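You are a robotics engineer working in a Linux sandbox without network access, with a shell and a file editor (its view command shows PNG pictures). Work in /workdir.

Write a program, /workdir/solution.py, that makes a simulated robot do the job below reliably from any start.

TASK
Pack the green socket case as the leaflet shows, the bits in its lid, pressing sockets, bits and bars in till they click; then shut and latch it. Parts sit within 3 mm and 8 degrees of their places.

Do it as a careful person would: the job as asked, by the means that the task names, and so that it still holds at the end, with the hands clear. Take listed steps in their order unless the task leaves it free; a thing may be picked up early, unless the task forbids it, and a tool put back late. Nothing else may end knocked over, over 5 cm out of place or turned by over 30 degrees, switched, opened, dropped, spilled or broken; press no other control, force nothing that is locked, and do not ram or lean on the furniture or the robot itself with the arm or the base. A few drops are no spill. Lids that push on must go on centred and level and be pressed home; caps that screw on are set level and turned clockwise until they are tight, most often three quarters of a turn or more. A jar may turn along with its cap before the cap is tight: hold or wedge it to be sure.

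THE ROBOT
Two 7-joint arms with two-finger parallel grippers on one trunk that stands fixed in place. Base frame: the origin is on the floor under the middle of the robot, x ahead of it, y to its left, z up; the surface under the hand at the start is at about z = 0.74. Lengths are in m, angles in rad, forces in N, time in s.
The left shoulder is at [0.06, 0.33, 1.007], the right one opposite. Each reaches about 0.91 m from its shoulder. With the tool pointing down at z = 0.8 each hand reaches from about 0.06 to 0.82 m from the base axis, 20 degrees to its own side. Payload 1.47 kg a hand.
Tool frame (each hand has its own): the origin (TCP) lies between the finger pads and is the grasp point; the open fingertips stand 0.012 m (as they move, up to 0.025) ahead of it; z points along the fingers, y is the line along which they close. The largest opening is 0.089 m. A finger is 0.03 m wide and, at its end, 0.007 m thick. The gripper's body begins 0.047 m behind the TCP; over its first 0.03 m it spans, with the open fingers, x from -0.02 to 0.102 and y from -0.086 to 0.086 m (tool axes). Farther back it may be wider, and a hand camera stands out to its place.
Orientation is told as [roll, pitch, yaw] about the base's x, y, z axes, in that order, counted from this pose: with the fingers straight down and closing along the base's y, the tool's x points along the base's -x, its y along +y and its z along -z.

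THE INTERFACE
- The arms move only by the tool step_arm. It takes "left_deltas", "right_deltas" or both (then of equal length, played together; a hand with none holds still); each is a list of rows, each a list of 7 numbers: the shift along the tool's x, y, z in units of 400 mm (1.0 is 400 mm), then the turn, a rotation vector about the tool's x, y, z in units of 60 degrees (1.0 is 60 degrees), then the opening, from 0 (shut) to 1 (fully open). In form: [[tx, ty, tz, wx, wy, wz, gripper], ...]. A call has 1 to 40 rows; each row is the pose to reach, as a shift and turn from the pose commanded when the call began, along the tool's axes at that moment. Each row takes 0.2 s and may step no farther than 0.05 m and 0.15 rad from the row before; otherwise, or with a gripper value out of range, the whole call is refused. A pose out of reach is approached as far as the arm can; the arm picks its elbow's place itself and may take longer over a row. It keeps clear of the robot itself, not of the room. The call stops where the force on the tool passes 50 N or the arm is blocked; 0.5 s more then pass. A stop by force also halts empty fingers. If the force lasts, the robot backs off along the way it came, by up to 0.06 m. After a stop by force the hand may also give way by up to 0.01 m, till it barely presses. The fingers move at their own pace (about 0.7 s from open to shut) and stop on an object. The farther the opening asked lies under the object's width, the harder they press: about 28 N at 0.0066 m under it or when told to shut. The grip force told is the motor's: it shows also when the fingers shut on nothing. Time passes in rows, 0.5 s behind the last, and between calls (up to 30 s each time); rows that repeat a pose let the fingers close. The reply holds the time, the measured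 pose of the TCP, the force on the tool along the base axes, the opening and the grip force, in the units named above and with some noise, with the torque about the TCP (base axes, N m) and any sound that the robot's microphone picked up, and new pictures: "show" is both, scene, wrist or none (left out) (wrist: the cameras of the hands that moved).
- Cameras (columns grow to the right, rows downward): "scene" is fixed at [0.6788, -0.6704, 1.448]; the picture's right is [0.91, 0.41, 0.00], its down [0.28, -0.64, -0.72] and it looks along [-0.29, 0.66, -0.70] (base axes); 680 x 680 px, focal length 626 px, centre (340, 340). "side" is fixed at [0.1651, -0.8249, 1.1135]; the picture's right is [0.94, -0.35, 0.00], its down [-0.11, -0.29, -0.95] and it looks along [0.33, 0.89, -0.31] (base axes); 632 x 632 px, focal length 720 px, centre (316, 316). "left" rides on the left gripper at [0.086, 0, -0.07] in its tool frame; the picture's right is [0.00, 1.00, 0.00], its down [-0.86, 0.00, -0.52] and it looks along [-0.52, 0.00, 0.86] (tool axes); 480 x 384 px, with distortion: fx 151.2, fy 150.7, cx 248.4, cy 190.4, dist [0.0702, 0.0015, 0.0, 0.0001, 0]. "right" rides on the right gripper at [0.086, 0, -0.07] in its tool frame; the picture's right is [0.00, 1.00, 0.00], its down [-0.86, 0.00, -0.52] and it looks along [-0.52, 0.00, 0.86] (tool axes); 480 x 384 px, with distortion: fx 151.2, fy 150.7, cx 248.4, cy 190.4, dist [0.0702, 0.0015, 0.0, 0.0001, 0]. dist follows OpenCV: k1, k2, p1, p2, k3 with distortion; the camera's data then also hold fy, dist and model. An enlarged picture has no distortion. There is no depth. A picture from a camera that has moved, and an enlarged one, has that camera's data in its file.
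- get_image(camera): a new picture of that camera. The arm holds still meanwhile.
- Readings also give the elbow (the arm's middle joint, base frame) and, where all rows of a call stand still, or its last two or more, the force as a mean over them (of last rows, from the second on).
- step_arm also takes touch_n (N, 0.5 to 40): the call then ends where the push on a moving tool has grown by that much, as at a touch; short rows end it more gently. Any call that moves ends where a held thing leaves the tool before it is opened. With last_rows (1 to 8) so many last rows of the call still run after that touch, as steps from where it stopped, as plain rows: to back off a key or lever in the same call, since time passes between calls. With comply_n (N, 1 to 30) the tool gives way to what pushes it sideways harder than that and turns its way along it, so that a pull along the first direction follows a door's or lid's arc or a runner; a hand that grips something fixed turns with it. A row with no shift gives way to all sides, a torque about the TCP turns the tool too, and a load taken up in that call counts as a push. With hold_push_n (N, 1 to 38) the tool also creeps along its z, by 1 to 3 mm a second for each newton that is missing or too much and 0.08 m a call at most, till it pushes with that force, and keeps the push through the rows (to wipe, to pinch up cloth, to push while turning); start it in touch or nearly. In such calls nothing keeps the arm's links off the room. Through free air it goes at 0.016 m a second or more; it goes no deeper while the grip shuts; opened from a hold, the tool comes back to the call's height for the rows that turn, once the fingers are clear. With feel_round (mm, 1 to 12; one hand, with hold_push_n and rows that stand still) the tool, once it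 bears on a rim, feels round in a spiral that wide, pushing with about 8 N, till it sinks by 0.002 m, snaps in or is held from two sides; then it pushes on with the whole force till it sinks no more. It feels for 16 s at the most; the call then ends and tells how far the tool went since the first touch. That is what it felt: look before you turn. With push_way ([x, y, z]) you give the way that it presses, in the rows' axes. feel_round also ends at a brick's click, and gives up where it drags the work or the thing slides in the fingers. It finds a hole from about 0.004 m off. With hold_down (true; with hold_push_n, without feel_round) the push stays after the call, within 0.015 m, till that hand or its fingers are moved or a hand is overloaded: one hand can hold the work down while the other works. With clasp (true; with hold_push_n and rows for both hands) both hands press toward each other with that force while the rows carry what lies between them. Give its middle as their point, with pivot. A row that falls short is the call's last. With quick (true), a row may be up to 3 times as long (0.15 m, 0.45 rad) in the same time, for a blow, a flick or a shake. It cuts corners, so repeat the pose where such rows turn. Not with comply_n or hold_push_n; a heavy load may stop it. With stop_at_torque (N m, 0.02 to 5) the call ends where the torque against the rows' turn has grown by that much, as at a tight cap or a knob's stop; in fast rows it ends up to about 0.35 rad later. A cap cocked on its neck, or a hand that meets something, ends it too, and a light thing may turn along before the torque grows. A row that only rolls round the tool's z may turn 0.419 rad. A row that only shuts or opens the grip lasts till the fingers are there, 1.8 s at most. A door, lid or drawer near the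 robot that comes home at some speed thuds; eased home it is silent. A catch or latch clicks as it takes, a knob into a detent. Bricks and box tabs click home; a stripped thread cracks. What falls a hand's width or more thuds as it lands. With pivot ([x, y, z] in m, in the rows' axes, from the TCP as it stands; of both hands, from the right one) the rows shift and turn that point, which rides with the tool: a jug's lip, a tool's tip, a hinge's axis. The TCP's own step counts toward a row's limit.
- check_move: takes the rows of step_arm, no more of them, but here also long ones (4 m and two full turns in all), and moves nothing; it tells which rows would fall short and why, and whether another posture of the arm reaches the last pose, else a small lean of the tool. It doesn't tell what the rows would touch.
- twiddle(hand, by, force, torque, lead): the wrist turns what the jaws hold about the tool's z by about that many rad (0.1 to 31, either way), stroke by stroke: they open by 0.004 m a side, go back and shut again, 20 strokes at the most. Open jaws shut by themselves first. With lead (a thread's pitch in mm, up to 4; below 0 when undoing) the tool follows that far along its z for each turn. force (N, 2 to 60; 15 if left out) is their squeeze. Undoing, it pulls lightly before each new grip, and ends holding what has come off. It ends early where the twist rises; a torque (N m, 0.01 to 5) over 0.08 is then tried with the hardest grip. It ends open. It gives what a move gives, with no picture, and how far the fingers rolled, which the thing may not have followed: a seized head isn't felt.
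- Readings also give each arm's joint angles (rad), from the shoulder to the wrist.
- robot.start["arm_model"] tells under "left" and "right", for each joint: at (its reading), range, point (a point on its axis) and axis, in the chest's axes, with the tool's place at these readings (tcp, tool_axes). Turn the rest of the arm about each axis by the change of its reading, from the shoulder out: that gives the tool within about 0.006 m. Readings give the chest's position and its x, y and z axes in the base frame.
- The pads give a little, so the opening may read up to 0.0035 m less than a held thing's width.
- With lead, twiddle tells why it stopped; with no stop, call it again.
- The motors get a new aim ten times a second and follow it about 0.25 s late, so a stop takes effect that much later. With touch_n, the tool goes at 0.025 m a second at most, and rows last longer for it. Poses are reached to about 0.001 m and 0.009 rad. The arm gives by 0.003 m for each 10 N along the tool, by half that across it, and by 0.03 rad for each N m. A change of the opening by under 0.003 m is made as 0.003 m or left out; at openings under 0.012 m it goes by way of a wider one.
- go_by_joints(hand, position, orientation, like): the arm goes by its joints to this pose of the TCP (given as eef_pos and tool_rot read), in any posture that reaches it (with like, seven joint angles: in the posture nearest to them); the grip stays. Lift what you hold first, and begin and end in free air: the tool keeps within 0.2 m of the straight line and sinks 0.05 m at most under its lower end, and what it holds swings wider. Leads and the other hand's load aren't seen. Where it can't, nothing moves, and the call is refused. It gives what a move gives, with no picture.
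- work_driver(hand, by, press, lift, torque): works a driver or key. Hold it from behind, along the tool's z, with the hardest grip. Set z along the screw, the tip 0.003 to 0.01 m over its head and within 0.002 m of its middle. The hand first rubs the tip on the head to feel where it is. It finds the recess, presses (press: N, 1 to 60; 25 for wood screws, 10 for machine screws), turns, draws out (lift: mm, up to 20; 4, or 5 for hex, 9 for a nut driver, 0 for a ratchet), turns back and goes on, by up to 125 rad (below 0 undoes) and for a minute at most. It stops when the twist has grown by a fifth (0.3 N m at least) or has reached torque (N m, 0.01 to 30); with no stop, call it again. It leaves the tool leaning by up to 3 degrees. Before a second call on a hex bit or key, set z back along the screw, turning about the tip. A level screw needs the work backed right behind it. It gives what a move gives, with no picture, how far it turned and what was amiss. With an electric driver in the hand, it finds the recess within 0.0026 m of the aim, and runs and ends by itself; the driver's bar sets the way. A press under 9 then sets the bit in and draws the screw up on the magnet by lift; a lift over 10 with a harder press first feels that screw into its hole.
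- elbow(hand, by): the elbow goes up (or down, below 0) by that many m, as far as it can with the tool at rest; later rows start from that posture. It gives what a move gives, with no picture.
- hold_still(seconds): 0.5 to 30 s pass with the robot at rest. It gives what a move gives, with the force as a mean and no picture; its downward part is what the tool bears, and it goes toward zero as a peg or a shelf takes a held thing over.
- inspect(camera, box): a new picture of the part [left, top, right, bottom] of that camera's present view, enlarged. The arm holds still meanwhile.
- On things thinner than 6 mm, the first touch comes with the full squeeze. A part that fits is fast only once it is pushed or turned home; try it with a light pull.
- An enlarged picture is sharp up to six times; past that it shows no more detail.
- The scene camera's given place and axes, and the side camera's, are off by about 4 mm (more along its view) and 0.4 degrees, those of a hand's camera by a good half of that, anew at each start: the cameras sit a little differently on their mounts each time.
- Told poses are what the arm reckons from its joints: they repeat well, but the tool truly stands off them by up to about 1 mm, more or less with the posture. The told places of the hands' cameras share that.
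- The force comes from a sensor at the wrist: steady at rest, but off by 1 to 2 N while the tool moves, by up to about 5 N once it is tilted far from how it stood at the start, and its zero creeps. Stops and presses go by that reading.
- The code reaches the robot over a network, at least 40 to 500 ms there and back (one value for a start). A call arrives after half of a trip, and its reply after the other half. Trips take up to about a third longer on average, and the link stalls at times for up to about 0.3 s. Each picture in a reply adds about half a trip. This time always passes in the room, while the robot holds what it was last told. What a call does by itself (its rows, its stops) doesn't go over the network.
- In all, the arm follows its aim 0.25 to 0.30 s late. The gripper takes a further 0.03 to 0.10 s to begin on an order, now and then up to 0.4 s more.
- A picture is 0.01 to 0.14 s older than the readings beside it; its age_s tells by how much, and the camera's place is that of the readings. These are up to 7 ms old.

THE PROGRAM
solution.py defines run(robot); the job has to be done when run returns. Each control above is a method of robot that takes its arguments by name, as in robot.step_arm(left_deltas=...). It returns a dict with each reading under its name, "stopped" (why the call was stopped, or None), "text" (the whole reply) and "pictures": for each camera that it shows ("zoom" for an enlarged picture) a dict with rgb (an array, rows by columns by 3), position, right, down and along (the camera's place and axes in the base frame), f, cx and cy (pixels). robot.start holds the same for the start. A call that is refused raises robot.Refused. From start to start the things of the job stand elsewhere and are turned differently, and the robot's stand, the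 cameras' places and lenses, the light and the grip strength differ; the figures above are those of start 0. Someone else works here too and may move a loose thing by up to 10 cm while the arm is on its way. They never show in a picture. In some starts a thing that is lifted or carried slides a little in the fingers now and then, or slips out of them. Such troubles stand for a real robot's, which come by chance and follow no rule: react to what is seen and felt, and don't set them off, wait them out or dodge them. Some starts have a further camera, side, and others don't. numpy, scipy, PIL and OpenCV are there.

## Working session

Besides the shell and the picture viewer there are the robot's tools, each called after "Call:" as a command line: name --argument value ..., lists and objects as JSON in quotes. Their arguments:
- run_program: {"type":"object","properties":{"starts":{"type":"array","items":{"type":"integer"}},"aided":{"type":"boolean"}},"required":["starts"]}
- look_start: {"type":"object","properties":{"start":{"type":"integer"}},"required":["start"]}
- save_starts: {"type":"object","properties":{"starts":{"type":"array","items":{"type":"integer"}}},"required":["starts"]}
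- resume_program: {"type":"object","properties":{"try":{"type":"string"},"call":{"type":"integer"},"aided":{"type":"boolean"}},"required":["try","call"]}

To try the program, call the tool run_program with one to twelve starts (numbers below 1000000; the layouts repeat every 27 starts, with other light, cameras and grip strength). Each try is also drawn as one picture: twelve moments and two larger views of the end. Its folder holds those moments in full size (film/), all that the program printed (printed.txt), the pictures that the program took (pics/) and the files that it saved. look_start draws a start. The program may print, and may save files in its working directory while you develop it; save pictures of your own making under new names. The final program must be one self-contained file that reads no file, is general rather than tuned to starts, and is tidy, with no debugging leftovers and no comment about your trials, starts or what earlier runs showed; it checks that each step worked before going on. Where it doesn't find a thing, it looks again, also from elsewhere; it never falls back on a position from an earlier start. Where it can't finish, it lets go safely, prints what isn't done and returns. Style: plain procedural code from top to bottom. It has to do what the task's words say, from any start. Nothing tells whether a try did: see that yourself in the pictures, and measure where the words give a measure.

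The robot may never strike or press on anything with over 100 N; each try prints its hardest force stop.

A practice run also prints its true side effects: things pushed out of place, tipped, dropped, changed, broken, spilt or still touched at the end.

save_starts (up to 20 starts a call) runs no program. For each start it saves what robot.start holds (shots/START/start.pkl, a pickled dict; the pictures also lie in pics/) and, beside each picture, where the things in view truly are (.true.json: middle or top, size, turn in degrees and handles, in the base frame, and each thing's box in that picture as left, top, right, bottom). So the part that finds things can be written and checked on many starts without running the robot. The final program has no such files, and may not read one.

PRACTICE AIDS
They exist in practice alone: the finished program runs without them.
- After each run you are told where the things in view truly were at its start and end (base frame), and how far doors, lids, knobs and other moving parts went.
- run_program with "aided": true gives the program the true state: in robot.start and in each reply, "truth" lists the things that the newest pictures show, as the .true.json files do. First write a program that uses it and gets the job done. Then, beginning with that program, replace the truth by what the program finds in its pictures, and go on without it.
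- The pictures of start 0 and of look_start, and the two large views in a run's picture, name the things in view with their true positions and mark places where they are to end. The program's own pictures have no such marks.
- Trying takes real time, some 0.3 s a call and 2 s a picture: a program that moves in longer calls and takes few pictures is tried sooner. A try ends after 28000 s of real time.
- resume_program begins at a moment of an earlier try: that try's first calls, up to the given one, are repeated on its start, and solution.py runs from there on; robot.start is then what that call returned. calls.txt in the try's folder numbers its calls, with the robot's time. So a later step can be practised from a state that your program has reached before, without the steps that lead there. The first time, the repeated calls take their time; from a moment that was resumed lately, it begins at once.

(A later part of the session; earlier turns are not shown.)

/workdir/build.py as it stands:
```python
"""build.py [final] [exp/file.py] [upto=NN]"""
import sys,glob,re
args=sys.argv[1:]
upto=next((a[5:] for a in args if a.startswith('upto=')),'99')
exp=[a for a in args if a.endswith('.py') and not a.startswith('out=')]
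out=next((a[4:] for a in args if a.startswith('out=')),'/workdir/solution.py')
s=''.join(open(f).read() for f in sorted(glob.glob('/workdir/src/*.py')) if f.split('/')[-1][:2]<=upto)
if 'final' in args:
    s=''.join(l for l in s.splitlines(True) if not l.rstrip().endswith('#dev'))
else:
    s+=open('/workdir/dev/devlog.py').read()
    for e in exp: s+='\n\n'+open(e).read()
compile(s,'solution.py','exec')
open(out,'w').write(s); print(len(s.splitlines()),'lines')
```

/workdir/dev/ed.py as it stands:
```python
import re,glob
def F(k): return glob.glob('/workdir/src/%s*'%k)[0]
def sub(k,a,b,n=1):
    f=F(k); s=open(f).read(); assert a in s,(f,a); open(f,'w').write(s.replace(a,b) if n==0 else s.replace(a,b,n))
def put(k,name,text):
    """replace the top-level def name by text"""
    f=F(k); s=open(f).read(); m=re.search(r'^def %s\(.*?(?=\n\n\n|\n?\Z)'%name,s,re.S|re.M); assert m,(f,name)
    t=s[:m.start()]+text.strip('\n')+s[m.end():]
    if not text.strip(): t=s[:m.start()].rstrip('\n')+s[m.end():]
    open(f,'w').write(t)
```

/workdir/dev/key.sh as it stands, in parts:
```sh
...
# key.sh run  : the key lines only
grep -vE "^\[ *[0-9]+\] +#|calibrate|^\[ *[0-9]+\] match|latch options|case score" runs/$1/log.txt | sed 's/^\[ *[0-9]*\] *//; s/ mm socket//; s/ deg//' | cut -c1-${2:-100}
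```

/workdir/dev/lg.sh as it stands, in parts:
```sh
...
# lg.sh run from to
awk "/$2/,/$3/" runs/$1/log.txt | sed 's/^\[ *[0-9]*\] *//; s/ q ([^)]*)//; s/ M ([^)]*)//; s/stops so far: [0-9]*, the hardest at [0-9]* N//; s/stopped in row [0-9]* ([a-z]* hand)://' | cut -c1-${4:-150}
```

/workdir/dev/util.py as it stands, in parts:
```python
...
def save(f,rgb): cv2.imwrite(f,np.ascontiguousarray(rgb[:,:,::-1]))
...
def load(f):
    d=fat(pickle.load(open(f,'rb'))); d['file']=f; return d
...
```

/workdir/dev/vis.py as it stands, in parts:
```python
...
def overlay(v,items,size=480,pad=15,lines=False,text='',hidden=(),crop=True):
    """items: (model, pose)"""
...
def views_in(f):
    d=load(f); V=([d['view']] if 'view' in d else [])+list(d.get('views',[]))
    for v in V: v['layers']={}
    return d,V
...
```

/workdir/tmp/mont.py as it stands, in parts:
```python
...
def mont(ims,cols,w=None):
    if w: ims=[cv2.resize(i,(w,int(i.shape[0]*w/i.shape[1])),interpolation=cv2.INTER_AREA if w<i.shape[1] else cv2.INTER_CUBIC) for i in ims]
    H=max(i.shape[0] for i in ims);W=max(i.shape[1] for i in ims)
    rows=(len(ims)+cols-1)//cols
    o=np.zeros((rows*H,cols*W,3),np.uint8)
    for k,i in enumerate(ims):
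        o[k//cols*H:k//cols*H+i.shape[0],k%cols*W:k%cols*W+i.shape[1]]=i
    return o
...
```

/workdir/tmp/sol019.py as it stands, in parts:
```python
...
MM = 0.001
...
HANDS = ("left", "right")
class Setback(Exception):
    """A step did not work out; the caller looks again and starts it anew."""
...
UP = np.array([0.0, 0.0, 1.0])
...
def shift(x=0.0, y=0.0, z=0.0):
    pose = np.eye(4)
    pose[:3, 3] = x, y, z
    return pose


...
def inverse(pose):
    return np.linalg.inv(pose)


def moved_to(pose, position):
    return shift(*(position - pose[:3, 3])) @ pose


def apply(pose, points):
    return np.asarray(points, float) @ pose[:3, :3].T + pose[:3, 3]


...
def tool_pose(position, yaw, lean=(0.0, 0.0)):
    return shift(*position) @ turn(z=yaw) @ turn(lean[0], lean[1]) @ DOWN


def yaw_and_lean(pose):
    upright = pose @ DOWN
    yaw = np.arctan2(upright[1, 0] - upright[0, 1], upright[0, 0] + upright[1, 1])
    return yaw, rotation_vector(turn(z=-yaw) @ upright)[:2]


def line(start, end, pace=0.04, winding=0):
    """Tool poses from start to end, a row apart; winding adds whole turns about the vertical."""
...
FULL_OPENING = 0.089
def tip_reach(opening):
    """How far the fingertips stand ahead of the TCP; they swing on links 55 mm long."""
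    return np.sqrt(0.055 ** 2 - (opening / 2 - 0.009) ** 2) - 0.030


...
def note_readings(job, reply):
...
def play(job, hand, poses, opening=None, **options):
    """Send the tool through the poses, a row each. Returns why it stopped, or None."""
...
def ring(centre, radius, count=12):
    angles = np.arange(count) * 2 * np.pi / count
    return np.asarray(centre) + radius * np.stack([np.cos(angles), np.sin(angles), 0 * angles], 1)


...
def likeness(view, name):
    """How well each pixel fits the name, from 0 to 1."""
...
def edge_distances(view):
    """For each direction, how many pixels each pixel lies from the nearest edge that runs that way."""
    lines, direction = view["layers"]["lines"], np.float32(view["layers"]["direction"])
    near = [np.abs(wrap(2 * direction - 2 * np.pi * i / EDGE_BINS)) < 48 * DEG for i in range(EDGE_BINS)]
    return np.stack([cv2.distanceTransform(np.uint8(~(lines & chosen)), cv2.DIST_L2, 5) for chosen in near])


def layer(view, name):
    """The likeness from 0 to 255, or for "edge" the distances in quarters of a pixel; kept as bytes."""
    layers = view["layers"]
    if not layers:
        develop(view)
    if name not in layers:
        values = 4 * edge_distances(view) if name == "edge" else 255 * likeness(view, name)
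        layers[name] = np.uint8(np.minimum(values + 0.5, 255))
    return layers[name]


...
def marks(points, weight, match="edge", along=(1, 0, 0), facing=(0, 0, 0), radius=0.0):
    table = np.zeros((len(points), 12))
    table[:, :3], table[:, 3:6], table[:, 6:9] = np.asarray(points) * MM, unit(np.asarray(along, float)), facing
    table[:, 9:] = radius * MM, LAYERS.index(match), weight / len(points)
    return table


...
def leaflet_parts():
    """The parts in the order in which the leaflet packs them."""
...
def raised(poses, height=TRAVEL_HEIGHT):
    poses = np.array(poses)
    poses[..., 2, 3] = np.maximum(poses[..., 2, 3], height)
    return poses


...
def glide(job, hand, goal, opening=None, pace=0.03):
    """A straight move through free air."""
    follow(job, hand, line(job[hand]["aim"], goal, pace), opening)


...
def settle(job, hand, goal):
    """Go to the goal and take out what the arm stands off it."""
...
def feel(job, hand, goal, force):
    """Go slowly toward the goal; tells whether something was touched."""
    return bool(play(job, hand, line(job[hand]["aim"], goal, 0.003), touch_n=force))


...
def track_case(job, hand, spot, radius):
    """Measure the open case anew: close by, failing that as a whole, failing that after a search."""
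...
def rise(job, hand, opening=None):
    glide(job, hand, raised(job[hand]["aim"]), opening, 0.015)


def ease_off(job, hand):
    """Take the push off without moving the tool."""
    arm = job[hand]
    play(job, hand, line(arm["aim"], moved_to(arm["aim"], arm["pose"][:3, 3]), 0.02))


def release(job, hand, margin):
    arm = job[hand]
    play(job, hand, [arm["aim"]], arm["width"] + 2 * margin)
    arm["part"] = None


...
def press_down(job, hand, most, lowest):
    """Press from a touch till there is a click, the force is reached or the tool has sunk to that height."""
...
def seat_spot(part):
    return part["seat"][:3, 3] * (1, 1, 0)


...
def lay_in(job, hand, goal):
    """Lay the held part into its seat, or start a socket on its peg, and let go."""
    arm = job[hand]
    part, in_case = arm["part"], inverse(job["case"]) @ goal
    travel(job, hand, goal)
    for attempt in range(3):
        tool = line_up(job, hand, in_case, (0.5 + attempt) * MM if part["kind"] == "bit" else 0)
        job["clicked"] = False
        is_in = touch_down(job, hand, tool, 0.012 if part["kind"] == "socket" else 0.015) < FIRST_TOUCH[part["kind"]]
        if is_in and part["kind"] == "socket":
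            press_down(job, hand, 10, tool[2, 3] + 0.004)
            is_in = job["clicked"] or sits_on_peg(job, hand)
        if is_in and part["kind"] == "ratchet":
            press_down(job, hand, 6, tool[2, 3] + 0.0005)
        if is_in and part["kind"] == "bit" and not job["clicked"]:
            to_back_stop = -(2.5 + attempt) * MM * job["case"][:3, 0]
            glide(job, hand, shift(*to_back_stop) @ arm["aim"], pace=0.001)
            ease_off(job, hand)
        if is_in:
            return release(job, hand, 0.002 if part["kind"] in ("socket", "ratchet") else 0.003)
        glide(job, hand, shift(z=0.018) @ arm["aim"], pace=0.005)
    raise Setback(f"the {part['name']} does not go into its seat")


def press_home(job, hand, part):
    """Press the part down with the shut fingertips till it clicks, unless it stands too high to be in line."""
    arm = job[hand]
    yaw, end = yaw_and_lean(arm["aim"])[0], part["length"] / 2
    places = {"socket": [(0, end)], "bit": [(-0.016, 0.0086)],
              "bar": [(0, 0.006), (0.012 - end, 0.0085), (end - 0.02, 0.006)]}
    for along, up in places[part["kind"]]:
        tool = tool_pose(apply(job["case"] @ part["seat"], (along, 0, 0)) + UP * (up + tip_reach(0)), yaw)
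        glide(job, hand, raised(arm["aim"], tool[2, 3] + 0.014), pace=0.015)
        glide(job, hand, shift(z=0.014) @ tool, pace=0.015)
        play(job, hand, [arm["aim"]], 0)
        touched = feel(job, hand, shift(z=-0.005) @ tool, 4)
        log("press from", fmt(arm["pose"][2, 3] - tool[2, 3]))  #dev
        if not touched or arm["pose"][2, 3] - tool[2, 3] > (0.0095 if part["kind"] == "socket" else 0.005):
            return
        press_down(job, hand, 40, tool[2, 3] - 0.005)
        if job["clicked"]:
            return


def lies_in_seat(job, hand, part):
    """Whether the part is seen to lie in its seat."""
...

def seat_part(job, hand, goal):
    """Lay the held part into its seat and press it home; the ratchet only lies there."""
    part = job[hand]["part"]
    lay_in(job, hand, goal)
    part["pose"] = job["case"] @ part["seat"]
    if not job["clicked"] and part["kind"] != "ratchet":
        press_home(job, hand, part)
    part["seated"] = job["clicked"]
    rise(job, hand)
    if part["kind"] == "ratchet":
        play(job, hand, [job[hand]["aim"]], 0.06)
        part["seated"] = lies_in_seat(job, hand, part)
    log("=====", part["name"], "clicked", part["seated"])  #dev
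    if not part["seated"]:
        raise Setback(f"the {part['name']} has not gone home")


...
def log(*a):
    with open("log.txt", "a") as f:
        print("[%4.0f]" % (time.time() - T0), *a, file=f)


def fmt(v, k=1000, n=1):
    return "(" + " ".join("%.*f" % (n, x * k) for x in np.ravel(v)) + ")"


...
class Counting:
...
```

```bash
cd /workdir; grep -h "force on the tool pas" runs/019*/log.txt | sed 's/.*heard/heard/' | cut -c1-300; for s in 018_start110 018_start113 019_start135 019_start136 019_start138 019_start139 019_start141 019_start145 019_start146 019_start153; do echo == $s; n=$(grep -n "contact ratchet" runs/$s/log.txt | tail -1 | cut -d: -f1); sed -n "$((n-2)),$((n+3))p" runs/$s/log.txt | sed 's/^\[ *[0-9]*\] *//; s/ q ([^)]*)//; s/stops so far: [0-9]*, the hardest at [0-9]* N//; s/ err ([^)]*)//; s/ w [0-9./]* g[0-9]*//' | cut -c1-110; done; cat > tmp/r1.py <<'E'
import sys; sys.path.insert(0,'/workdir/dev')
from vis import *
ims=[]
for s in (135,136,138):
    for f in sorted(glob.glob(f'/workdir/runs/019_start{s}/d*_seated.pkl')):
        d,V=views_in(f); v=V[0]
        for x in (-85,85):
            ims.append(overlay(v,[(marks(ring((x,0,0),22,4),1,'dark'),d['pose'])],320,pad=5,text=f[-25:-11]))
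save('/workdir/tmp/s1.png',mont(ims,4,320))
E
timeout 100 python3 tmp/r1.py
```

```text
heard: snap | stops so far: 1, the hardest at 50 N | stopped in row 1 (left hand): the force on the tool passed its limit at 50 N (the readings are from after the stop); the commanded pose is now the measured one
heard: snap | stops so far: 1, the hardest at 50 N | stopped in row 1 (left hand): the force on the tool passed its limit at 50 N (the readings are from after the stop); the commanded pose is now the measured one
heard: snap | stops so far: 1, the hardest at 50 N | stopped in row 1 (left hand): the force on the tool passed its limit at 50 N (the readings are from after the stop); the commanded pose is now the measured one
== 018_start110
#782 t1322 l n1 (422.5 126.6 788.5) (-97 -0 -2) F (0.3 -0.6 -2.8) M (0.14 -0.02 0.03)  
#783 t1325 l n6 (422.0 126.7 774.0) (-97 0 -2) F (-0.3 -0.8 -2.1) M (0.12 -0.04 0.01) {'touch_n': 3} stopped i
contact ratchet (-0.5 0.4 0.6)
#784 t1327 l n1 (422.1 126.8 774.0) (-97 0 -2) F (-0.1 -0.8 0.2) M (0.13 -0.03 0.02)  
#785 t1329 l n5 (421.9 126.5 835.0) (-97 0 -2) F (0.0 -0.7 0.1) M (0.11 -0.01 0.01)  
#786 t1331 l n1 (421.9 126.4 834.9) (-97 0 -2) F (-0.1 -0.7 0.0) M (0.11 -0.02 0.01)  
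== 018_start113
#1546 t2364 r n1 (338.4 -4.1 788.2) (-89 -0 0) F (0.0 0.4 -3.1) M (-0.05 -0.01 0.00)  
#1547 t2366 r n6 (338.3 -3.5 773.8) (-89 -0 0) F (0.2 1.3 -3.1) M (-0.08 0.00 -0.03) {'touch_n': 3} stopped in
contact ratchet (-0.2 0.2 0.1)
#1548 t2368 r n1 (338.4 -3.5 773.9) (-89 -0 0) F (0.2 0.4 -0.8) M (-0.09 0.01 0.00)  
#1549 t2370 r n5 (337.9 -4.4 834.9) (-89 -0 0) F (-0.3 0.0 -0.9) M (-0.04 -0.05 0.00)  
#1550 t2371 r n1 (338.1 -3.9 835.2) (-89 -0 0) F (0.1 0.1 -0.6) M (-0.04 0.01 -0.01)  
== 019_start135
#489 t631 r n1 (399.8 39.6 789.3) (-88 -0 -0) F (0.3 -0.7 -3.0) M (0.12 0.05 -0.01)  
#490 t633 r n6 (399.0 39.1 776.7) (-88 -0 -0) F (0.2 -0.6 -2.5) M (0.09 0.04 -0.01) {'touch_n': 3} stopped in 
contact ratchet (-0.2 -0.6 2.9)
#491 t634 r n1 (399.8 40.2 776.7) (-88 -0 -0) F (-1.3 -2.4 4.6) M (0.08 0.09 0.00)  
#492 t635 r n1 (399.7 40.1 776.6) (-88 0 0) F (-1.1 -1.5 8.6) M (0.16 0.07 -0.04)  
#493 t636 r n1 (399.6 40.1 776.8) (-88 -0 -1) F (0.2 -0.5 -2.5) M (0.10 0.04 -0.02)  
== 019_start136
#823 t1052 r n1 (442.7 59.4 788.5) (91 -0 -1) F (0.9 -0.8 -2.4) M (0.18 0.16 0.00)  
#824 t1054 r n6 (442.6 59.3 776.5) (91 -0 -1) F (1.1 -0.9 -2.5) M (0.17 0.15 -0.01) {'touch_n': 3} stopped in 
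contact ratchet (0.1 -0.1 3.3)
#825 t1054 r n1 (443.1 60.3 776.3) (91 -0 -1) F (-0.2 -1.2 3.8) M (0.11 0.16 0.01)  
#826 t1055 r n1 (443.0 60.3 776.3) (91 -1 -1) F (0.2 -2.0 6.6) M (0.14 0.24 0.03)  
#827 t1056 r n1 (442.9 60.1 776.3) (91 -0 -1) F (0.8 -0.8 -1.6) M (0.13 0.16 0.00)  
== 019_start138
#525 t766 r n1 (447.3 111.5 788.5) (-94 -0 0) F (0.3 0.5 -2.4) M (-0.02 0.04 0.01)  
#526 t768 r n6 (447.5 111.1 773.8) (-94 -0 0) F (0.2 0.7 -2.0) M (-0.07 0.01 0.00) {'touch_n': 3} stopped in r
contact ratchet (0.0 0.1 0.2)
#527 t769 r n1 (447.6 111.2 774.0) (-94 -0 0) F (0.1 0.6 -2.5) M (-0.07 0.02 0.00)  
#528 t771 r n1 (447.4 110.4 774.0) (-94 -0 0) F (0.4 0.5 0.0) M (-0.05 0.06 0.00)  
#529 t773 r n5 (447.6 111.4 835.2) (-94 -0 0) F (0.3 0.3 0.0) M (-0.03 0.04 0.00)  
== 019_start139
#632 t743 r n1 (442.7 -13.5 789.4) (-88 0 0) F (0.5 1.3 -2.6) M (-0.16 0.07 0.03)  
#633 t745 r n6 (442.5 -13.4 774.0) (-88 0 0) F (0.7 1.3 -2.2) M (-0.19 0.09 0.04) {'touch_n': 3}  | stopped in
contact ratchet (-0.0 -0.1 -0.7)
#634 t746 r n1 (442.5 -13.4 774.1) (-88 0 0) F (0.6 1.3 -2.3) M (-0.20 0.08 0.03)  
#635 t747 r n1 (442.6 -13.3 774.3) (-88 0 0) F (0.6 1.4 0.3) M (-0.21 0.08 0.03)  
#636 t748 r n5 (442.5 -13.5 834.9) (-88 0 0) F (0.3 1.2 0.1) M (-0.19 0.04 0.02)  
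== 019_start141
#579 t785 r n1 (480.7 -87.3 788.2) (-97 0 -3) F (-0.2 0.3 -2.8) M (-0.02 -0.03 0.01)  
#580 t787 r n6 (480.3 -87.3 774.7) (-97 0 -3) F (-0.1 0.4 -2.6) M (-0.10 0.00 0.00) {'touch_n': 3} stopped in 
contact ratchet (0.0 -0.1 1.5)
#581 t788 r n1 (480.6 -87.1 774.6) (-97 0 -3) F (-3.0 -1.5 4.8) M (-0.09 0.09 0.02)  
#582 t789 r n1 (480.5 -87.1 774.6) (-97 0 -3) F (-1.9 -1.1 9.3) M (-0.02 0.11 0.01)  
#583 t790 r n1 (480.3 -87.2 774.6) (-97 0 -3) F (-0.3 0.3 -2.2) M (-0.07 -0.01 -0.02)  
== 019_start145
#489 t689 r n1 (458.5 81.6 788.4) (-93 -0 -0) F (-0.1 -0.3 -3.0) M (0.07 -0.03 0.01)  
#490 t691 r n6 (458.9 82.0 773.8) (-93 -0 -0) F (-0.2 -0.4 -2.8) M (0.02 -0.02 -0.01) {'touch_n': 3} stopped i
contact ratchet (0.0 0.3 -0.2)
#491 t692 r n1 (458.7 81.7 774.0) (-93 -0 -0) F (0.2 1.1 -3.3) M (0.06 -0.04 -0.01)  
#492 t694 r n1 (458.7 81.7 774.2) (-93 -0 -0) F (-0.3 -0.4 -0.5) M (0.06 -0.04 0.00)  
#493 t695 r n5 (458.8 81.0 835.3) (-93 0 -0) F (-0.3 -0.1 -0.9) M (-0.01 -0.05 -0.01)  
== 019_start146
#630 t903 r n1 (451.1 -48.5 790.7) (-92 -0 0) F (0.6 1.3 -2.3) M (-0.18 0.15 0.00)  
#631 t905 r n6 (451.8 -48.2 774.5) (-92 -0 0) F (0.7 1.4 -0.8) M (-0.22 0.16 0.00) {'touch_n': 3} 
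contact ratchet (0.4 0.1 -1.1)
#632 t906 r n1 (451.6 -48.5 774.6) (-92 -0 0) F (0.7 1.0 -2.1) M (-0.16 0.16 0.00)  
#633 t908 r n1 (451.6 -48.3 774.6) (-92 -0 0) F (0.6 1.1 0.5) M (-0.19 0.14 0.00)  
#634 t909 r n5 (451.3 -48.0 835.4) (-92 -0 0) F (0.1 1.1 0.1) M (-0.18 0.07 0.00)  
== 019_start153
#527 t627 r n1 (469.3 -41.8 789.4) (-87 -0 0) F (-0.1 -0.5 -2.8) M (0.10 -0.01 0.00)  
#528 t629 r n6 (469.3 -41.3 774.1) (-87 -0 0) F (0.3 -0.9 -2.4) M (0.12 0.03 0.00) {'touch_n': 3} stopped in r
contact ratchet (0.4 -0.0 -0.5)
#529 t630 r n1 (469.5 -41.1 774.3) (-87 -0 0) F (0.1 -1.0 -2.5) M (0.15 0.02 -0.01)  
#530 t631 r n1 (469.5 -41.0 774.4) (-87 -0 0) F (-0.1 -0.8 0.0) M (0.11 -0.02 -0.01)  
#531 t633 r n5 (468.9 -41.4 835.0) (-87 -0 0) F (-0.2 -0.6 -0.1) M (0.08 -0.03 -0.01)  
```

View /workdir/tmp/s1.png

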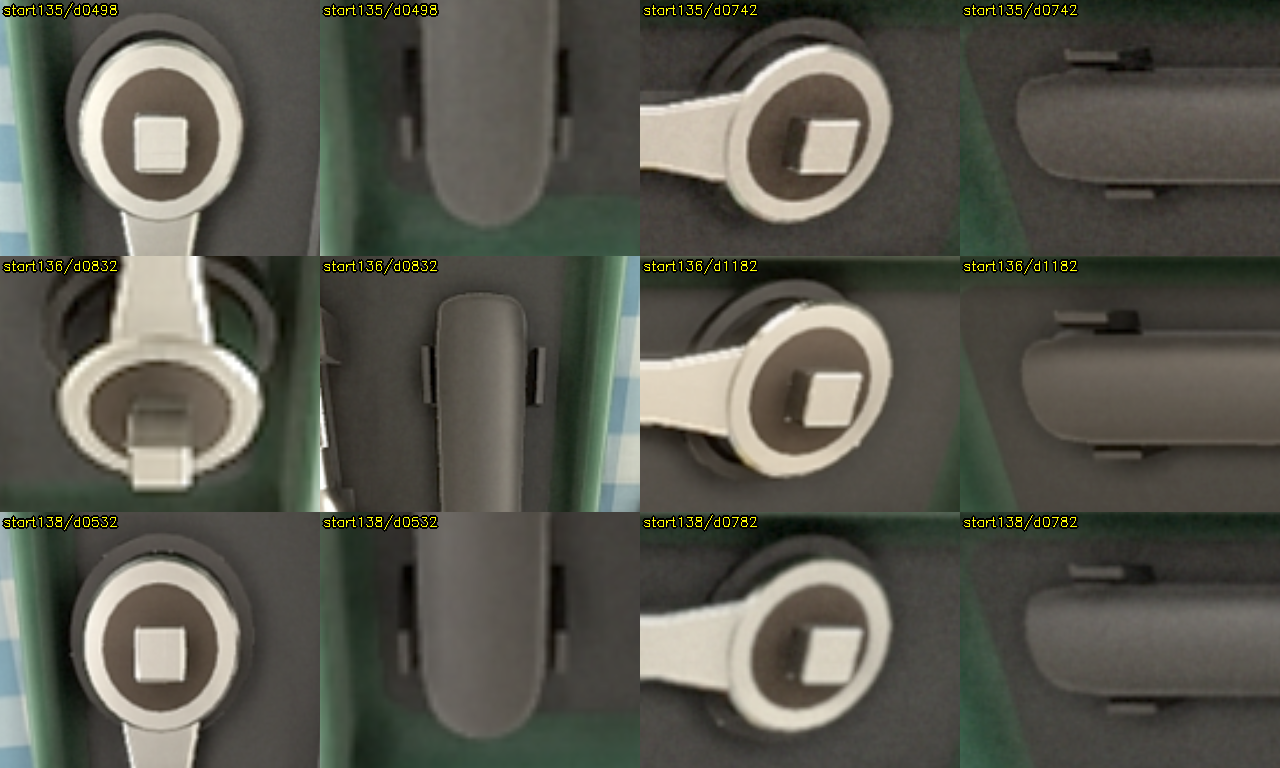

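```bash
cd /workdir; cat > solution.py <<'E'
import numpy as np
def show(r):
    print(r["time_s"], np.round(np.array(r["right_eef_pos"])*1000,1), r["right_ft_force"], [l for l in r["text"].split("\n") if not l.startswith(("time_s","left","right","chest","truth"))])
    for t in r.get("truth") or []:
        if "ratchet" in t["name"] or "case" in t["name"]: print({k:v for k,v in t.items() if k in("centre","yaw","tilt")})
def run(robot):
    show(robot.get_image(camera="scene"))
    show(robot.step_arm(right_deltas=[[0]*7]*2, hold_push_n=6, feel_round=3))
    show(robot.get_image(camera="scene"))
    show(robot.step_arm(right_deltas=[[0]*7]*2, hold_push_n=6, feel_round=3))
    show(robot.step_arm(right_deltas=[[0]*6+[.21]]))
    show(robot.get_image(camera="scene"))
E
```

```text
(no output)
```

Call:
resume_program --try "019_start135" --call 490 --aided true

```text
start 135: the program crashed; ended at 639 s after 1 calls; force stops 0; side effects: set ratchet is still touched; picture: runs/020_start135/film.png
truly, at the start (base frame, m): green socket case middle [0.447, 0.04, 0.753], turned -88.0 degrees; large ratchet middle [0.607, -0.206, 0.753], turned -93.0 degrees; ten millimetre socket middle [0.329, 0.154, 0.748], turned 67.0 degrees; eleven millimetre socket middle [0.393, 0.301, 0.749], turned -73.0 degrees; twelve millimetre socket middle [0.674, 0.356, 0.749], turned 118.0 degrees; thirteen millimetre socket middle [0.468, 0.422, 0.75], turned 18.0 degrees; fourteen millimetre socket middle [0.717, 0.12, 0.75], turned -100.0 degrees; fifteen millimetre socket middle [0.544, 0.35, 0.751], turned -51.0 degrees; seventeen millimetre socket middle [0.443, 0.289, 0.752], turned -118.0 degrees; nineteen millimetre socket middle [0.36, 0.247,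 0.755], turned 79.0 degrees; red bit socket middle [0.437, -0.341, 0.749], turned 49.0 degrees; orange bit socket middle [0.481, -0.194, 0.749], turned -36.0 degrees; yellow bit socket middle [0.348, -0.167, 0.749], turned 112.0 degrees; green bit socket middle [0.532, -0.361, 0.749], turned 130.0 degrees; blue bit socket middle [0.458, -0.256, 0.749], turned 56.0 degrees; purple bit socket middle [0.375, -0.347, 0.749], turned -4.0 degrees
truly, at the end (base frame, m): green socket case middle [0.445, 0.04, 0.753], turned -88.0 degrees; large ratchet middle [0.399, 0.032, 0.76], turned -88.0 degrees; ten millimetre socket middle [0.489, 0.152, 0.76], turned -80.0 degrees; eleven millimetre socket middle [0.49, 0.122, 0.76], turned 107.0 degrees; twelve millimetre socket middle [0.491, 0.091, 0.76], turned -59.0 degrees; thirteen millimetre socket middle [0.492, 0.06, 0.76], turned 171.0 degrees; fourteen millimetre socket middle [0.494, 0.03, 0.76], turned 179.0 degrees; fifteen millimetre socket middle [0.495, -0.002, 0.76], turned 134.0 degrees; seventeen millimetre socket middle [0.496, -0.033, 0.76], turned -177.0 degrees; nineteen millimetre socket middle [0.497, -0.065, 0.76], turned 81.0 degrees; red bit socket middle [0.437, -0.341, 0.749], turned 49.0 degrees; orange bit socket middle [0.481, -0.194, 0.749], turned -36.0 degrees; yellow bit socket middle [0.348, -0.167, 0.749], turned 112.0 degrees; green bit socket middle [0.532, -0.361, 0.749], turned 130.0 degrees; blue bit socket middle [0.458, -0.256, 0.749], turned 56.0 degrees; purple bit socket middle [0.375, -0.347, 0.749], turned -4.0 degrees
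Traceback (most recent call last):
  File "solution.py", line 7, in run
    show(robot.get_image(camera="scene"))
    ~~~~^^^^^^^^^^^^^^^^^^^^^^^^^^^^^^^^^
  File "solution.py", line 3, in show
    print(r["time_s"], np.round(np.array(r["right_eef_pos"])*1000,1), r["right_ft_force"], [l for l in r["text"].split("\n") if not l.startswith(("time_s","left","right","chest","truth"))])
          ~^^^^^^^^^^
KeyError: 'time_s'
```

```bash
cd /workdir; sed -i 's/^    print(r\["time_s"\]/    if "time_s" in r: print(r["time_s"]/' solution.py
```

```text
(no output)
```

Call:
resume_program --try "019_start135" --call 490 --aided true

```text
start 135: the program ran to its end; ended at 671 s after 6 calls; force stops 0; side effects: none; picture: runs/021_start135/film.png
truly, at the start (base frame, m): green socket case middle [0.447, 0.04, 0.753], turned -88.0 degrees; large ratchet middle [0.607, -0.206, 0.753], turned -93.0 degrees; ten millimetre socket middle [0.329, 0.154, 0.748], turned 67.0 degrees; eleven millimetre socket middle [0.393, 0.301, 0.749], turned -73.0 degrees; twelve millimetre socket middle [0.674, 0.356, 0.749], turned 118.0 degrees; thirteen millimetre socket middle [0.468, 0.422, 0.75], turned 18.0 degrees; fourteen millimetre socket middle [0.717, 0.12, 0.75], turned -100.0 degrees; fifteen millimetre socket middle [0.544, 0.35, 0.751], turned -51.0 degrees; seventeen millimetre socket middle [0.443, 0.289, 0.752], turned -118.0 degrees; nineteen millimetre socket middle [0.36, 0.247, 0.755], turned 79.0 degrees; red bit socket middle [0.437, -0.341, 0.749], turned 49.0 degrees; orange bit socket middle [0.481, -0.194, 0.749], turned -36.0 degrees; yellow bit socket middle [0.348, -0.167, 0.749], turned 112.0 degrees; green bit socket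 middle [0.532, -0.361, 0.749], turned 130.0 degrees; blue bit socket middle [0.458, -0.256, 0.749], turned 56.0 degrees; purple bit socket middle [0.375, -0.347, 0.749], turned -4.0 degrees
truly, at the end (base frame, m): green socket case middle [0.446, 0.03, 0.753], turned -86.0 degrees; large ratchet middle [0.4, 0.021, 0.759], turned -86.0 degrees; ten millimetre socket middle [0.487, 0.143, 0.76], turned -78.0 degrees; eleven millimetre socket middle [0.489, 0.112, 0.76], turned 108.0 degrees; twelve millimetre socket middle [0.491, 0.082, 0.76], turned -58.0 degrees; thirteen millimetre socket middle [0.493, 0.051, 0.76], turned 173.0 degrees; fourteen millimetre socket middle [0.495, 0.02, 0.76], turned 180.0 degrees; fifteen millimetre socket middle [0.497, -0.011, 0.76], turned 135.0 degrees; seventeen millimetre socket middle [0.499, -0.042, 0.76], turned -175.0 degrees; nineteen millimetre socket middle [0.501, -0.074, 0.76], turned 82.0 degrees; red bit socket middle [0.437, -0.341, 0.749], turned 49.0 degrees; orange bit socket middle [0.481, -0.194, 0.749], turned -36.0 degrees; yellow bit socket middle [0.348, -0.167, 0.749], turned 112.0 degrees; green bit socket middle [0.532, -0.361, 0.749], turned 130.0 degrees; blue bit socket middle [0.458, -0.256, 0.749], turned 56.0 degrees; purple bit socket middle [0.375, -0.347, 0.749], turned -4.0 degrees
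{'centre': [0.445, 0.04, 0.753], 'yaw': -88.0, 'tilt': 0}
{'centre': [0.399, 0.032, 0.76], 'yaw': -88.0, 'tilt': 0}
656.5 [399.1  36.  773.2] [5.4, 0.2, 1.3] ['the right tool went since the first touch: [-0.0004, -0.0043, -0.0006]']
{'centre': [0.445, 0.036, 0.753], 'yaw': -87.0, 'tilt': 0}
{'centre': [0.399, 0.029, 0.759], 'yaw': -87.0, 'tilt': 0}
{'centre': [0.445, 0.036, 0.753], 'yaw': -87.0, 'tilt': 0}
{'centre': [0.399, 0.029, 0.759], 'yaw': -87.0, 'tilt': 0}
669.6 [400.2  27.5 773.8] [0.2, -0.1, -3.0] ['the right tool went since the first touch: [0.0014, -0.0084, 0.0006]']
{'centre': [0.446, 0.03, 0.753], 'yaw': -86.0, 'tilt': 0}
{'centre': [0.401, 0.021, 0.76], 'yaw': -86.0, 'tilt': 0}
670.7 [400.2  27.7 774.1] [0.0, -0.5, 0.2] []
{'centre': [0.446, 0.03, 0.753], 'yaw': -86.0, 'tilt': 0}
{'centre': [0.4, 0.021, 0.759], 'yaw': -86.0, 'tilt': 0}
{'centre': [0.446, 0.03, 0.753], 'yaw': -86.0, 'tilt': 0}
{'centre': [0.4, 0.021, 0.759], 'yaw': -86.0, 'tilt': 0}
```

```bash
cd /workdir; ls runs/019_start135/k04*; cat exp/short.py | head -20; cat build.py; cat > exp/res.py <<'E'


def resumed(robot, kfile):
    import pickle
    robot = Counting(robot)
    job = pickle.load(open("/workdir/runs/" + kfile, "rb"))
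    models = {p["name"]: p["model"] for p in leaflet_parts()}
    for p in job["parts"]:
        p["model"] = models[p["name"]]
    job["robot"] = robot
    note_readings(job, robot.hold_still(seconds=0.5))
    for hand in HANDS:
        arm = job[hand]
        arm["aim"], arm["opening"] = arm["pose"], min(arm["width"], FULL_OPENING)
        arm["lens"]["rgb"] = np.zeros((384, 480, 3), np.uint8)
    return job
E
cat > exp/rat1.py <<'E'


def run(robot):
    job = resumed(robot, "019_start135/k0466.pkl")
    hand = "right"; arm = job[hand]; arm["opening"] = 0
    tool = moved_to(arm["pose"], (*arm["pose"][:2, 3], 0.774)); C = job["case"][:3, :3]
    print(fmt(arm["pose"][:3, 3]), fmt(apply(inverse(job["case"]), arm["pose"][:3, 3])))
    at = lambda: fmt(C.T @ (arm["pose"] - tool)[:3, 3])
    for d in [(0, 0), (0, 1), (0, 2), (0, 3), (0, -1), (0, -2), (0, -3), (1, 0), (2, 0), (-1, 0), (-2, 0)]:
        t = shift(*C @ (d[0] * MM, d[1] * MM, 0)) @ tool
        glide(job, hand, shift(z=0.01) @ arm["aim"], pace=0.005)
        settle(job, hand, shift(z=0.012) @ t)
        feel(job, hand, shift(z=-0.002) @ t, 3)
        a = at()
        press_down(job, hand, 4, 0.77)
        b = at()
        if arm["pose"][2, 3] > 0.7755:
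            low = moved_to(t, (*t[:2, 3], arm["pose"][2, 3] - 0.003))
            play(job, hand, [low, *[shift(*w) @ low for r in (0.0015, 0.003) for w in ring(0, r, 8)], low])
            print("   wiggle", at(), fmt(arm["force"], 1))
            ease_off(job, hand)
        print(d, a, b, at())
E
k=$(ls runs/019_start135/k04*.pkl | awk -F/ '$3<"k0490"{x=$3}END{print x}'); sed -i "s/k0466.pkl/$k/" exp/rat1.py; python3 build.py exp/res.py exp/rat1.py
```

```text
runs/019_start135/k0422.pkl
runs/019_start135/k0448.pkl
runs/019_start135/k0474.pkl
runs/019_start135/k0498.pkl


_pack = pack
def pack(job, part):
    if part["name"] in ("ratchet", "red bit", "orange bit", "19 mm socket"):
        _pack(job, part)
    if part["name"] == "white bit":
        job["parts"] = [p for p in job["parts"] if p["seated"]]
"""build.py [final] [exp/file.py] [upto=NN]"""
import sys,glob,re
args=sys.argv[1:]
upto=next((a[5:] for a in args if a.startswith('upto=')),'99')
exp=[a for a in args if a.endswith('.py') and not a.startswith('out=')]
out=next((a[4:] for a in args if a.startswith('out=')),'/workdir/solution.py')
s=''.join(open(f).read() for f in sorted(glob.glob('/workdir/src/*.py')) if f.split('/')[-1][:2]<=upto)
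if 'final' in args:
    s=''.join(l for l in s.splitlines(True) if not l.rstrip().endswith('#dev'))
else:
    s+=open('/workdir/dev/devlog.py').read()
    for e in exp: s+='\n\n'+open(e).read()
compile(s,'solution.py','exec')
open(out,'w').write(s); print(len(s.splitlines()),'lines')
1998 lines
```

Call:
resume_program --try "019_start135" --call 490

```text
start 135: the program ran to its end; ended at 745 s after 68 calls; force stops 0; side effects: set ratchet is still touched; picture: runs/022_start135/film.png
truly, at the start (base frame, m): green socket case middle [0.447, 0.04, 0.753], turned -88.0 degrees; large ratchet middle [0.607, -0.206, 0.753], turned -93.0 degrees; ten millimetre socket middle [0.329, 0.154, 0.748], turned 67.0 degrees; eleven millimetre socket middle [0.393, 0.301, 0.749], turned -73.0 degrees; twelve millimetre socket middle [0.674, 0.356, 0.749], turned 118.0 degrees; thirteen millimetre socket middle [0.468, 0.422, 0.75], turned 18.0 degrees; fourteen millimetre socket middle [0.717, 0.12, 0.75], turned -100.0 degrees; fifteen millimetre socket middle [0.544, 0.35, 0.751], turned -51.0 degrees; seventeen millimetre socket middle [0.443, 0.289, 0.752], turned -118.0 degrees; nineteen millimetre socket middle [0.36, 0.247, 0.755], turned 79.0 degrees; red bit socket middle [0.437, -0.341, 0.749], turned 49.0 degrees; orange bit socket middle [0.481, -0.194, 0.749], turned -36.0 degrees; yellow bit socket middle [0.348, -0.167, 0.749], turned 112.0 degrees; green bit socket middle [0.532, -0.361, 0.749], turned 130.0 degrees; blue bit socket middle [0.458, -0.256, 0.749], turned 56.0 degrees; purple bit socket middle [0.375, -0.347, 0.749], turned -4.0 degrees
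truly, at the end (base frame, m): green socket case middle [0.444, 0.039, 0.753], turned -87.0 degrees; large ratchet middle [0.398, 0.032, 0.762], turned -87.0 degrees; ten millimetre socket middle [0.487, 0.151, 0.76], turned -79.0 degrees; eleven millimetre socket middle [0.489, 0.12, 0.76], turned 107.0 degrees; twelve millimetre socket middle [0.49, 0.09, 0.76], turned -59.0 degrees; thirteen millimetre socket middle [0.492, 0.059, 0.76], turned 172.0 degrees; fourteen millimetre socket middle [0.493, 0.028, 0.76], turned 179.0 degrees; fifteen millimetre socket middle [0.494, -0.003, 0.76], turned 134.0 degrees; seventeen millimetre socket middle [0.496, -0.034, 0.76], turned -176.0 degrees; nineteen millimetre socket middle [0.497, -0.066, 0.76], turned 81.0 degrees; red bit socket middle [0.437, -0.341, 0.749], turned 49.0 degrees; orange bit socket middle [0.481, -0.194, 0.749], turned -36.0 degrees; yellow bit socket middle [0.348, -0.167, 0.749], turned 112.0 degrees; green bit socket middle [0.532, -0.361, 0.749], turned 130.0 degrees; blue bit socket middle [0.458, -0.256, 0.749], turned 56.0 degrees; purple bit socket middle [0.375, -0.347, 0.749], turned -4.0 degrees
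(399.4 40.1 774.4) (-46.6 3.1 34.2)
(0, 0) (0.1 -0.0 -0.2) (0.2 0.2 0.0) (0.2 0.2 0.0)
(0, 1) (0.2 0.7 -0.3) (0.2 0.6 -0.1) (0.2 0.6 -0.1)
   wiggle (0.1 1.4 -0.4) (0.1 -1.9 -2.1)
(0, 2) (-0.1 1.8 2.6) (-0.1 1.9 2.6) (-0.2 1.4 -0.3)
   wiggle (-0.2 2.2 2.4) (-0.8 -4.1 5.3)
(0, 3) (0.2 2.7 2.8) (0.3 2.9 2.8) (-0.7 1.8 2.4)
   wiggle (0.4 -0.5 0.8) (-0.5 0.5 -1.5)
(0, -1) (-0.6 -0.4 2.7) (-0.6 -0.4 2.8) (0.5 -0.5 0.7)
   wiggle (-0.1 -1.3 0.3) (-0.4 1.9 -0.8)
(0, -2) (0.5 -2.4 2.8) (0.7 -2.2 2.8) (-0.2 -1.3 0.1)
   wiggle (-0.7 -2.4 0.7) (-0.5 1.9 -0.3)
(0, -3) (0.4 -2.7 2.9) (0.5 -2.4 3.0) (-1.0 -2.4 0.7)
   wiggle (-0.0 -0.7 2.1) (-3.3 -4.4 6.2)
(1, 0) (0.6 -0.2 2.4) (0.7 -0.0 2.5) (-0.7 -1.0 2.1)
   wiggle (1.1 -0.6 2.3) (-2.6 -3.2 6.3)
(2, 0) (2.3 0.2 2.5) (2.3 0.5 2.5) (0.5 -0.8 2.1)
   wiggle (-0.3 -1.0 1.7) (-0.7 -4.0 5.4)
(-1, 0) (-1.2 -0.7 1.9) (-1.1 -0.5 2.1) (-0.8 -1.2 1.3)
   wiggle (-1.8 -0.3 1.7) (-0.9 -3.6 6.2)
(-2, 0) (-1.6 -0.1 1.7) (-1.5 0.1 1.9) (-2.6 -0.6 1.6)
```

```bash
cd /workdir; cat > tmp/e3.py <<'E'
import sys; sys.path.insert(0,'/workdir/dev')
from ed import *
sub('30','''        values = 4 * edge_distances(view) if name == "edge" else 255 * likeness(view, name)
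        layers[name] = np.uint8(np.minimum(values + 0.5, 255))''','''        values = 4 * np.minimum(edge_distances(view), 63) if name == "edge" else 255 * likeness(view, name)
        layers[name] = np.uint8(values + 0.5)''')
put('75','press_home','''
def feel_top(job, hand, part, along, up):
    """Set the shut fingertips on that spot of the part. Returns how far it stands over its place in the seat."""
    arm = job[hand]
    top = apply(job["case"] @ part["seat"], (along, 0, 0)) + up * UP
    tool = tool_pose(top + tip_reach(0) * UP, yaw_and_lean(arm["aim"])[0])
    glide(job, hand, raised(arm["aim"], tool[2, 3] + 0.014), pace=0.015)
    glide(job, hand, shift(z=0.014) @ tool, pace=0.015)
    play(job, hand, [arm["aim"]], 0)
    if not feel(job, hand, shift(z=-0.005) @ tool, 4):
        raise Setback(f"the {part['name']} is not under the fingers")
    log("top at", fmt(arm["pose"][2, 3] - tool[2, 3]))  #dev
    return arm["pose"][2, 3] - tool[2, 3]


def press_home(job, hand, part):
    """Press the part down with the fingertips till it clicks, unless it stands too high to be in line."""
    end = part["length"] / 2
    spots_on = {"socket": [(0, end)], "bit": [(-0.016, 0.0086)],
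                "bar": [(0, 0.006), (0.012 - end, 0.0085), (end - 0.02, 0.006)]}
    for along, up in spots_on[part["kind"]]:
        height = 0 if job["clicked"] else feel_top(job, hand, part, along, up)
        if job["clicked"] or height > (0.0095 if part["kind"] == "socket" else 0.005):
            break
        press_down(job, hand, 40, job[hand]["pose"][2, 3] - height - 0.005)
    return job["clicked"]


def rub_home(job, hand, ratchet):
    """Rub the ratchet's head round with the fingertips till it has sunk into its ring; tells whether it has."""
    for widest in (0.003, 0.004, 0.005, None):
        height = feel_top(job, hand, ratchet, -0.0855, 0.013)
        if height < 0.0025 or widest is None:
            return height < 0.0025
        bearing_down = shift(z=-0.0025) @ job[hand]["aim"]
        spiral = [aside for radius in np.arange(0.001, widest + 1e-4, 0.001) for aside in ring(0, radius, 8)]
        play(job, hand, [shift(*aside) @ bearing_down for aside in [(0, 0), *spiral, (0, 0)]])
''')
put('75','seat_part','''
def seat_part(job, hand, goal):
    """Lay the held part into its seat and press it home; the ratchet only lies there."""
    part = job[hand]["part"]
    lay_in(job, hand, goal)
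    part["pose"] = job["case"] @ part["seat"]
    part["seated"] = rub_home(job, hand, part) if part["kind"] == "ratchet" else press_home(job, hand, part)
    rise(job, hand)
    log("=====", part["name"], "clicked", part["seated"])  #dev
    if not part["seated"]:
        raise Setback(f"the {part['name']} has not gone home")
''')
sub('75','''        if is_in and part["kind"] == "ratchet":
            press_down(job, hand, 6, tool[2, 3] + 0.0005)
''','')
E
python3 tmp/e3.py; cat > exp/rat1.py <<'E'


def run(robot):
    job = resumed(robot, "019_start135/k0474.pkl")
    hand = "right"; arm = job[hand]; arm["opening"] = 0; part = job["parts"][10]
    tool = moved_to(arm["pose"], (*arm["pose"][:2, 3], 0.774))
    glide(job, hand, shift(z=0.06) @ arm["aim"], pace=0.01)
    arm["part"], arm["hold"] = part, inverse(tool) @ job["case"] @ part["seat"]
    track_case(job, hand, seat_spot(part), 0.1)
    rel = inverse(job["case"]) @ tool
    for d in [(0, 0), (0, 3), (0, -3), (1.5, 0), (3, 0), (-1.5, 0), (-2, 2), (2, -2), (1, 1)]:
        tool = job["case"] @ rel
        t = job["case"] @ shift(d[0] * MM, d[1] * MM) @ rel
        settle(job, hand, shift(z=0.012) @ t)
        feel(job, hand, shift(z=-0.002) @ t, 3)
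        a = fmt(job["case"][:3, :3].T @ (arm["pose"] - tool)[:3, 3])
        release(job, hand, 0.002)
        n = job["robot"].calls
        ok = rub_home(job, hand, part)
        n = job["robot"].calls - n
        rise(job, hand)
        glide(job, hand, raised(tool), 0.06)
        print(d, a, ok, n, lies_in_seat(job, hand, part), fmt(job["case"][:2, 3]))
        tool = job["case"] @ rel
        glide(job, hand, raised(tool), 0.0195)
        feel(job, hand, tool, 4)
        play(job, hand, [arm["aim"]], 0)
        glide(job, hand, shift(z=0.01) @ arm["aim"], pace=0.005)
E
python3 build.py exp/res.py exp/rat1.py
```

```text
2015 lines
```

Call:
resume_program --try "019_start135" --call 490

```text
start 135: the program ran to its end; ended at 977 s after 199 calls; force stops 0; side effects: set ratchet is still touched; picture: runs/023_start135/film.png
truly, at the start (base frame, m): green socket case middle [0.447, 0.04, 0.753], turned -88.0 degrees; large ratchet middle [0.607, -0.206, 0.753], turned -93.0 degrees; ten millimetre socket middle [0.329, 0.154, 0.748], turned 67.0 degrees; eleven millimetre socket middle [0.393, 0.301, 0.749], turned -73.0 degrees; twelve millimetre socket middle [0.674, 0.356, 0.749], turned 118.0 degrees; thirteen millimetre socket middle [0.468, 0.422, 0.75], turned 18.0 degrees; fourteen millimetre socket middle [0.717, 0.12, 0.75], turned -100.0 degrees; fifteen millimetre socket middle [0.544, 0.35, 0.751], turned -51.0 degrees; seventeen millimetre socket middle [0.443, 0.289, 0.752], turned -118.0 degrees; nineteen millimetre socket middle [0.36, 0.247, 0.755], turned 79.0 degrees; red bit socket middle [0.437, -0.341, 0.749], turned 49.0 degrees; orange bit socket middle [0.481, -0.194, 0.749], turned -36.0 degrees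; yellow bit socket middle [0.348, -0.167, 0.749], turned 112.0 degrees; green bit socket middle [0.532, -0.361, 0.749], turned 130.0 degrees; blue bit socket middle [0.458, -0.256, 0.749], turned 56.0 degrees; purple bit socket middle [0.375, -0.347, 0.749], turned -4.0 degrees
truly, at the end (base frame, m): green socket case middle [0.445, 0.04, 0.753], turned -88.0 degrees; large ratchet middle [0.399, 0.034, 0.77], turned -88.0 degrees; ten millimetre socket middle [0.489, 0.152, 0.76], turned -80.0 degrees; eleven millimetre socket middle [0.49, 0.122, 0.76], turned 107.0 degrees; twelve millimetre socket middle [0.491, 0.091, 0.76], turned -59.0 degrees; thirteen millimetre socket middle [0.492, 0.061, 0.76], turned 171.0 degrees; fourteen millimetre socket middle [0.493, 0.03, 0.76], turned 179.0 degrees; fifteen millimetre socket middle [0.495, -0.002, 0.76], turned 134.0 degrees; seventeen millimetre socket middle [0.496, -0.033, 0.76], turned -177.0 degrees; nineteen millimetre socket middle [0.497, -0.065, 0.76], turned 81.0 degrees; red bit socket middle [0.437, -0.341, 0.749], turned 49.0 degrees; orange bit socket middle [0.481, -0.194, 0.749], turned -36.0 degrees; yellow bit socket middle [0.348, -0.167, 0.749], turned 112.0 degrees; green bit socket middle [0.532, -0.361, 0.749], turned 130.0 degrees; blue bit socket middle [0.458, -0.256, 0.749], turned 56.0 degrees; purple bit socket middle [0.375, -0.347, 0.749], turned -4.0 degrees
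(0, 0) (-0.6 -0.1 2.9) True 4 True (446.7 38.1)
(0, 3) (-0.7 2.5 2.7) True 14 True (446.7 37.7)
(0, -3) (-0.6 -3.2 3.6) True 9 True (446.7 38.2)
(1.5, 0) (0.7 -0.7 4.2) True 9 True (446.6 38.2)
(3, 0) (2.2 0.1 4.9) True 9 True (446.6 37.9)
(-1.5, 0) (-1.6 0.1 3.3) True 9 True (446.4 37.8)
(-2, 2) (-1.9 1.6 3.0) True 20 True (446.8 37.8)
(2, -2) (1.6 -1.6 3.1) True 14 True (446.5 38.3)
(1, 1) (0.2 1.4 3.2) True 9 True (446.8 37.4)
```

```bash
cd /workdir; grep -hE "top at|seated" runs/023_start135/log.txt | cut -c8- | tr '\n' ';'
```

```text
top at (-0.1);seated ratchet (-0.9 0.4 -1.1) 0.9 deg 0.81;top at (4.5);top at (4.4);top at (-0.3);seated ratchet (-0.7 2.2 -0.5) 0.8 deg 0.80;top at (4.7);top at (-0.5);seated ratchet (0.6 1.4 -0.4) 0.3 deg 0.80;top at (4.0);top at (-0.8);seated ratchet (-0.1 1.4 -0.2) 0.3 deg 0.79;top at (4.6);top at (-0.2);seated ratchet (-0.1 1.8 -0.6) 0.6 deg 0.80;top at (4.6);top at (-0.1);seated ratchet (0.2 2.0 -0.6) 0.7 deg 0.80;top at (4.9);top at (4.8);top at (4.7);top at (0.4);seated ratchet (-0.9 2.0 -1.3) 0.8 deg 0.82;top at (5.5);top at (3.1);top at (-0.1);seated ratchet (-0.4 1.6 -0.6) 0.7 deg 0.82;top at (4.8);top at (-0.2);seated ratchet (-0.5 2.7 -0.3) 0.3 deg 0.79;
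```

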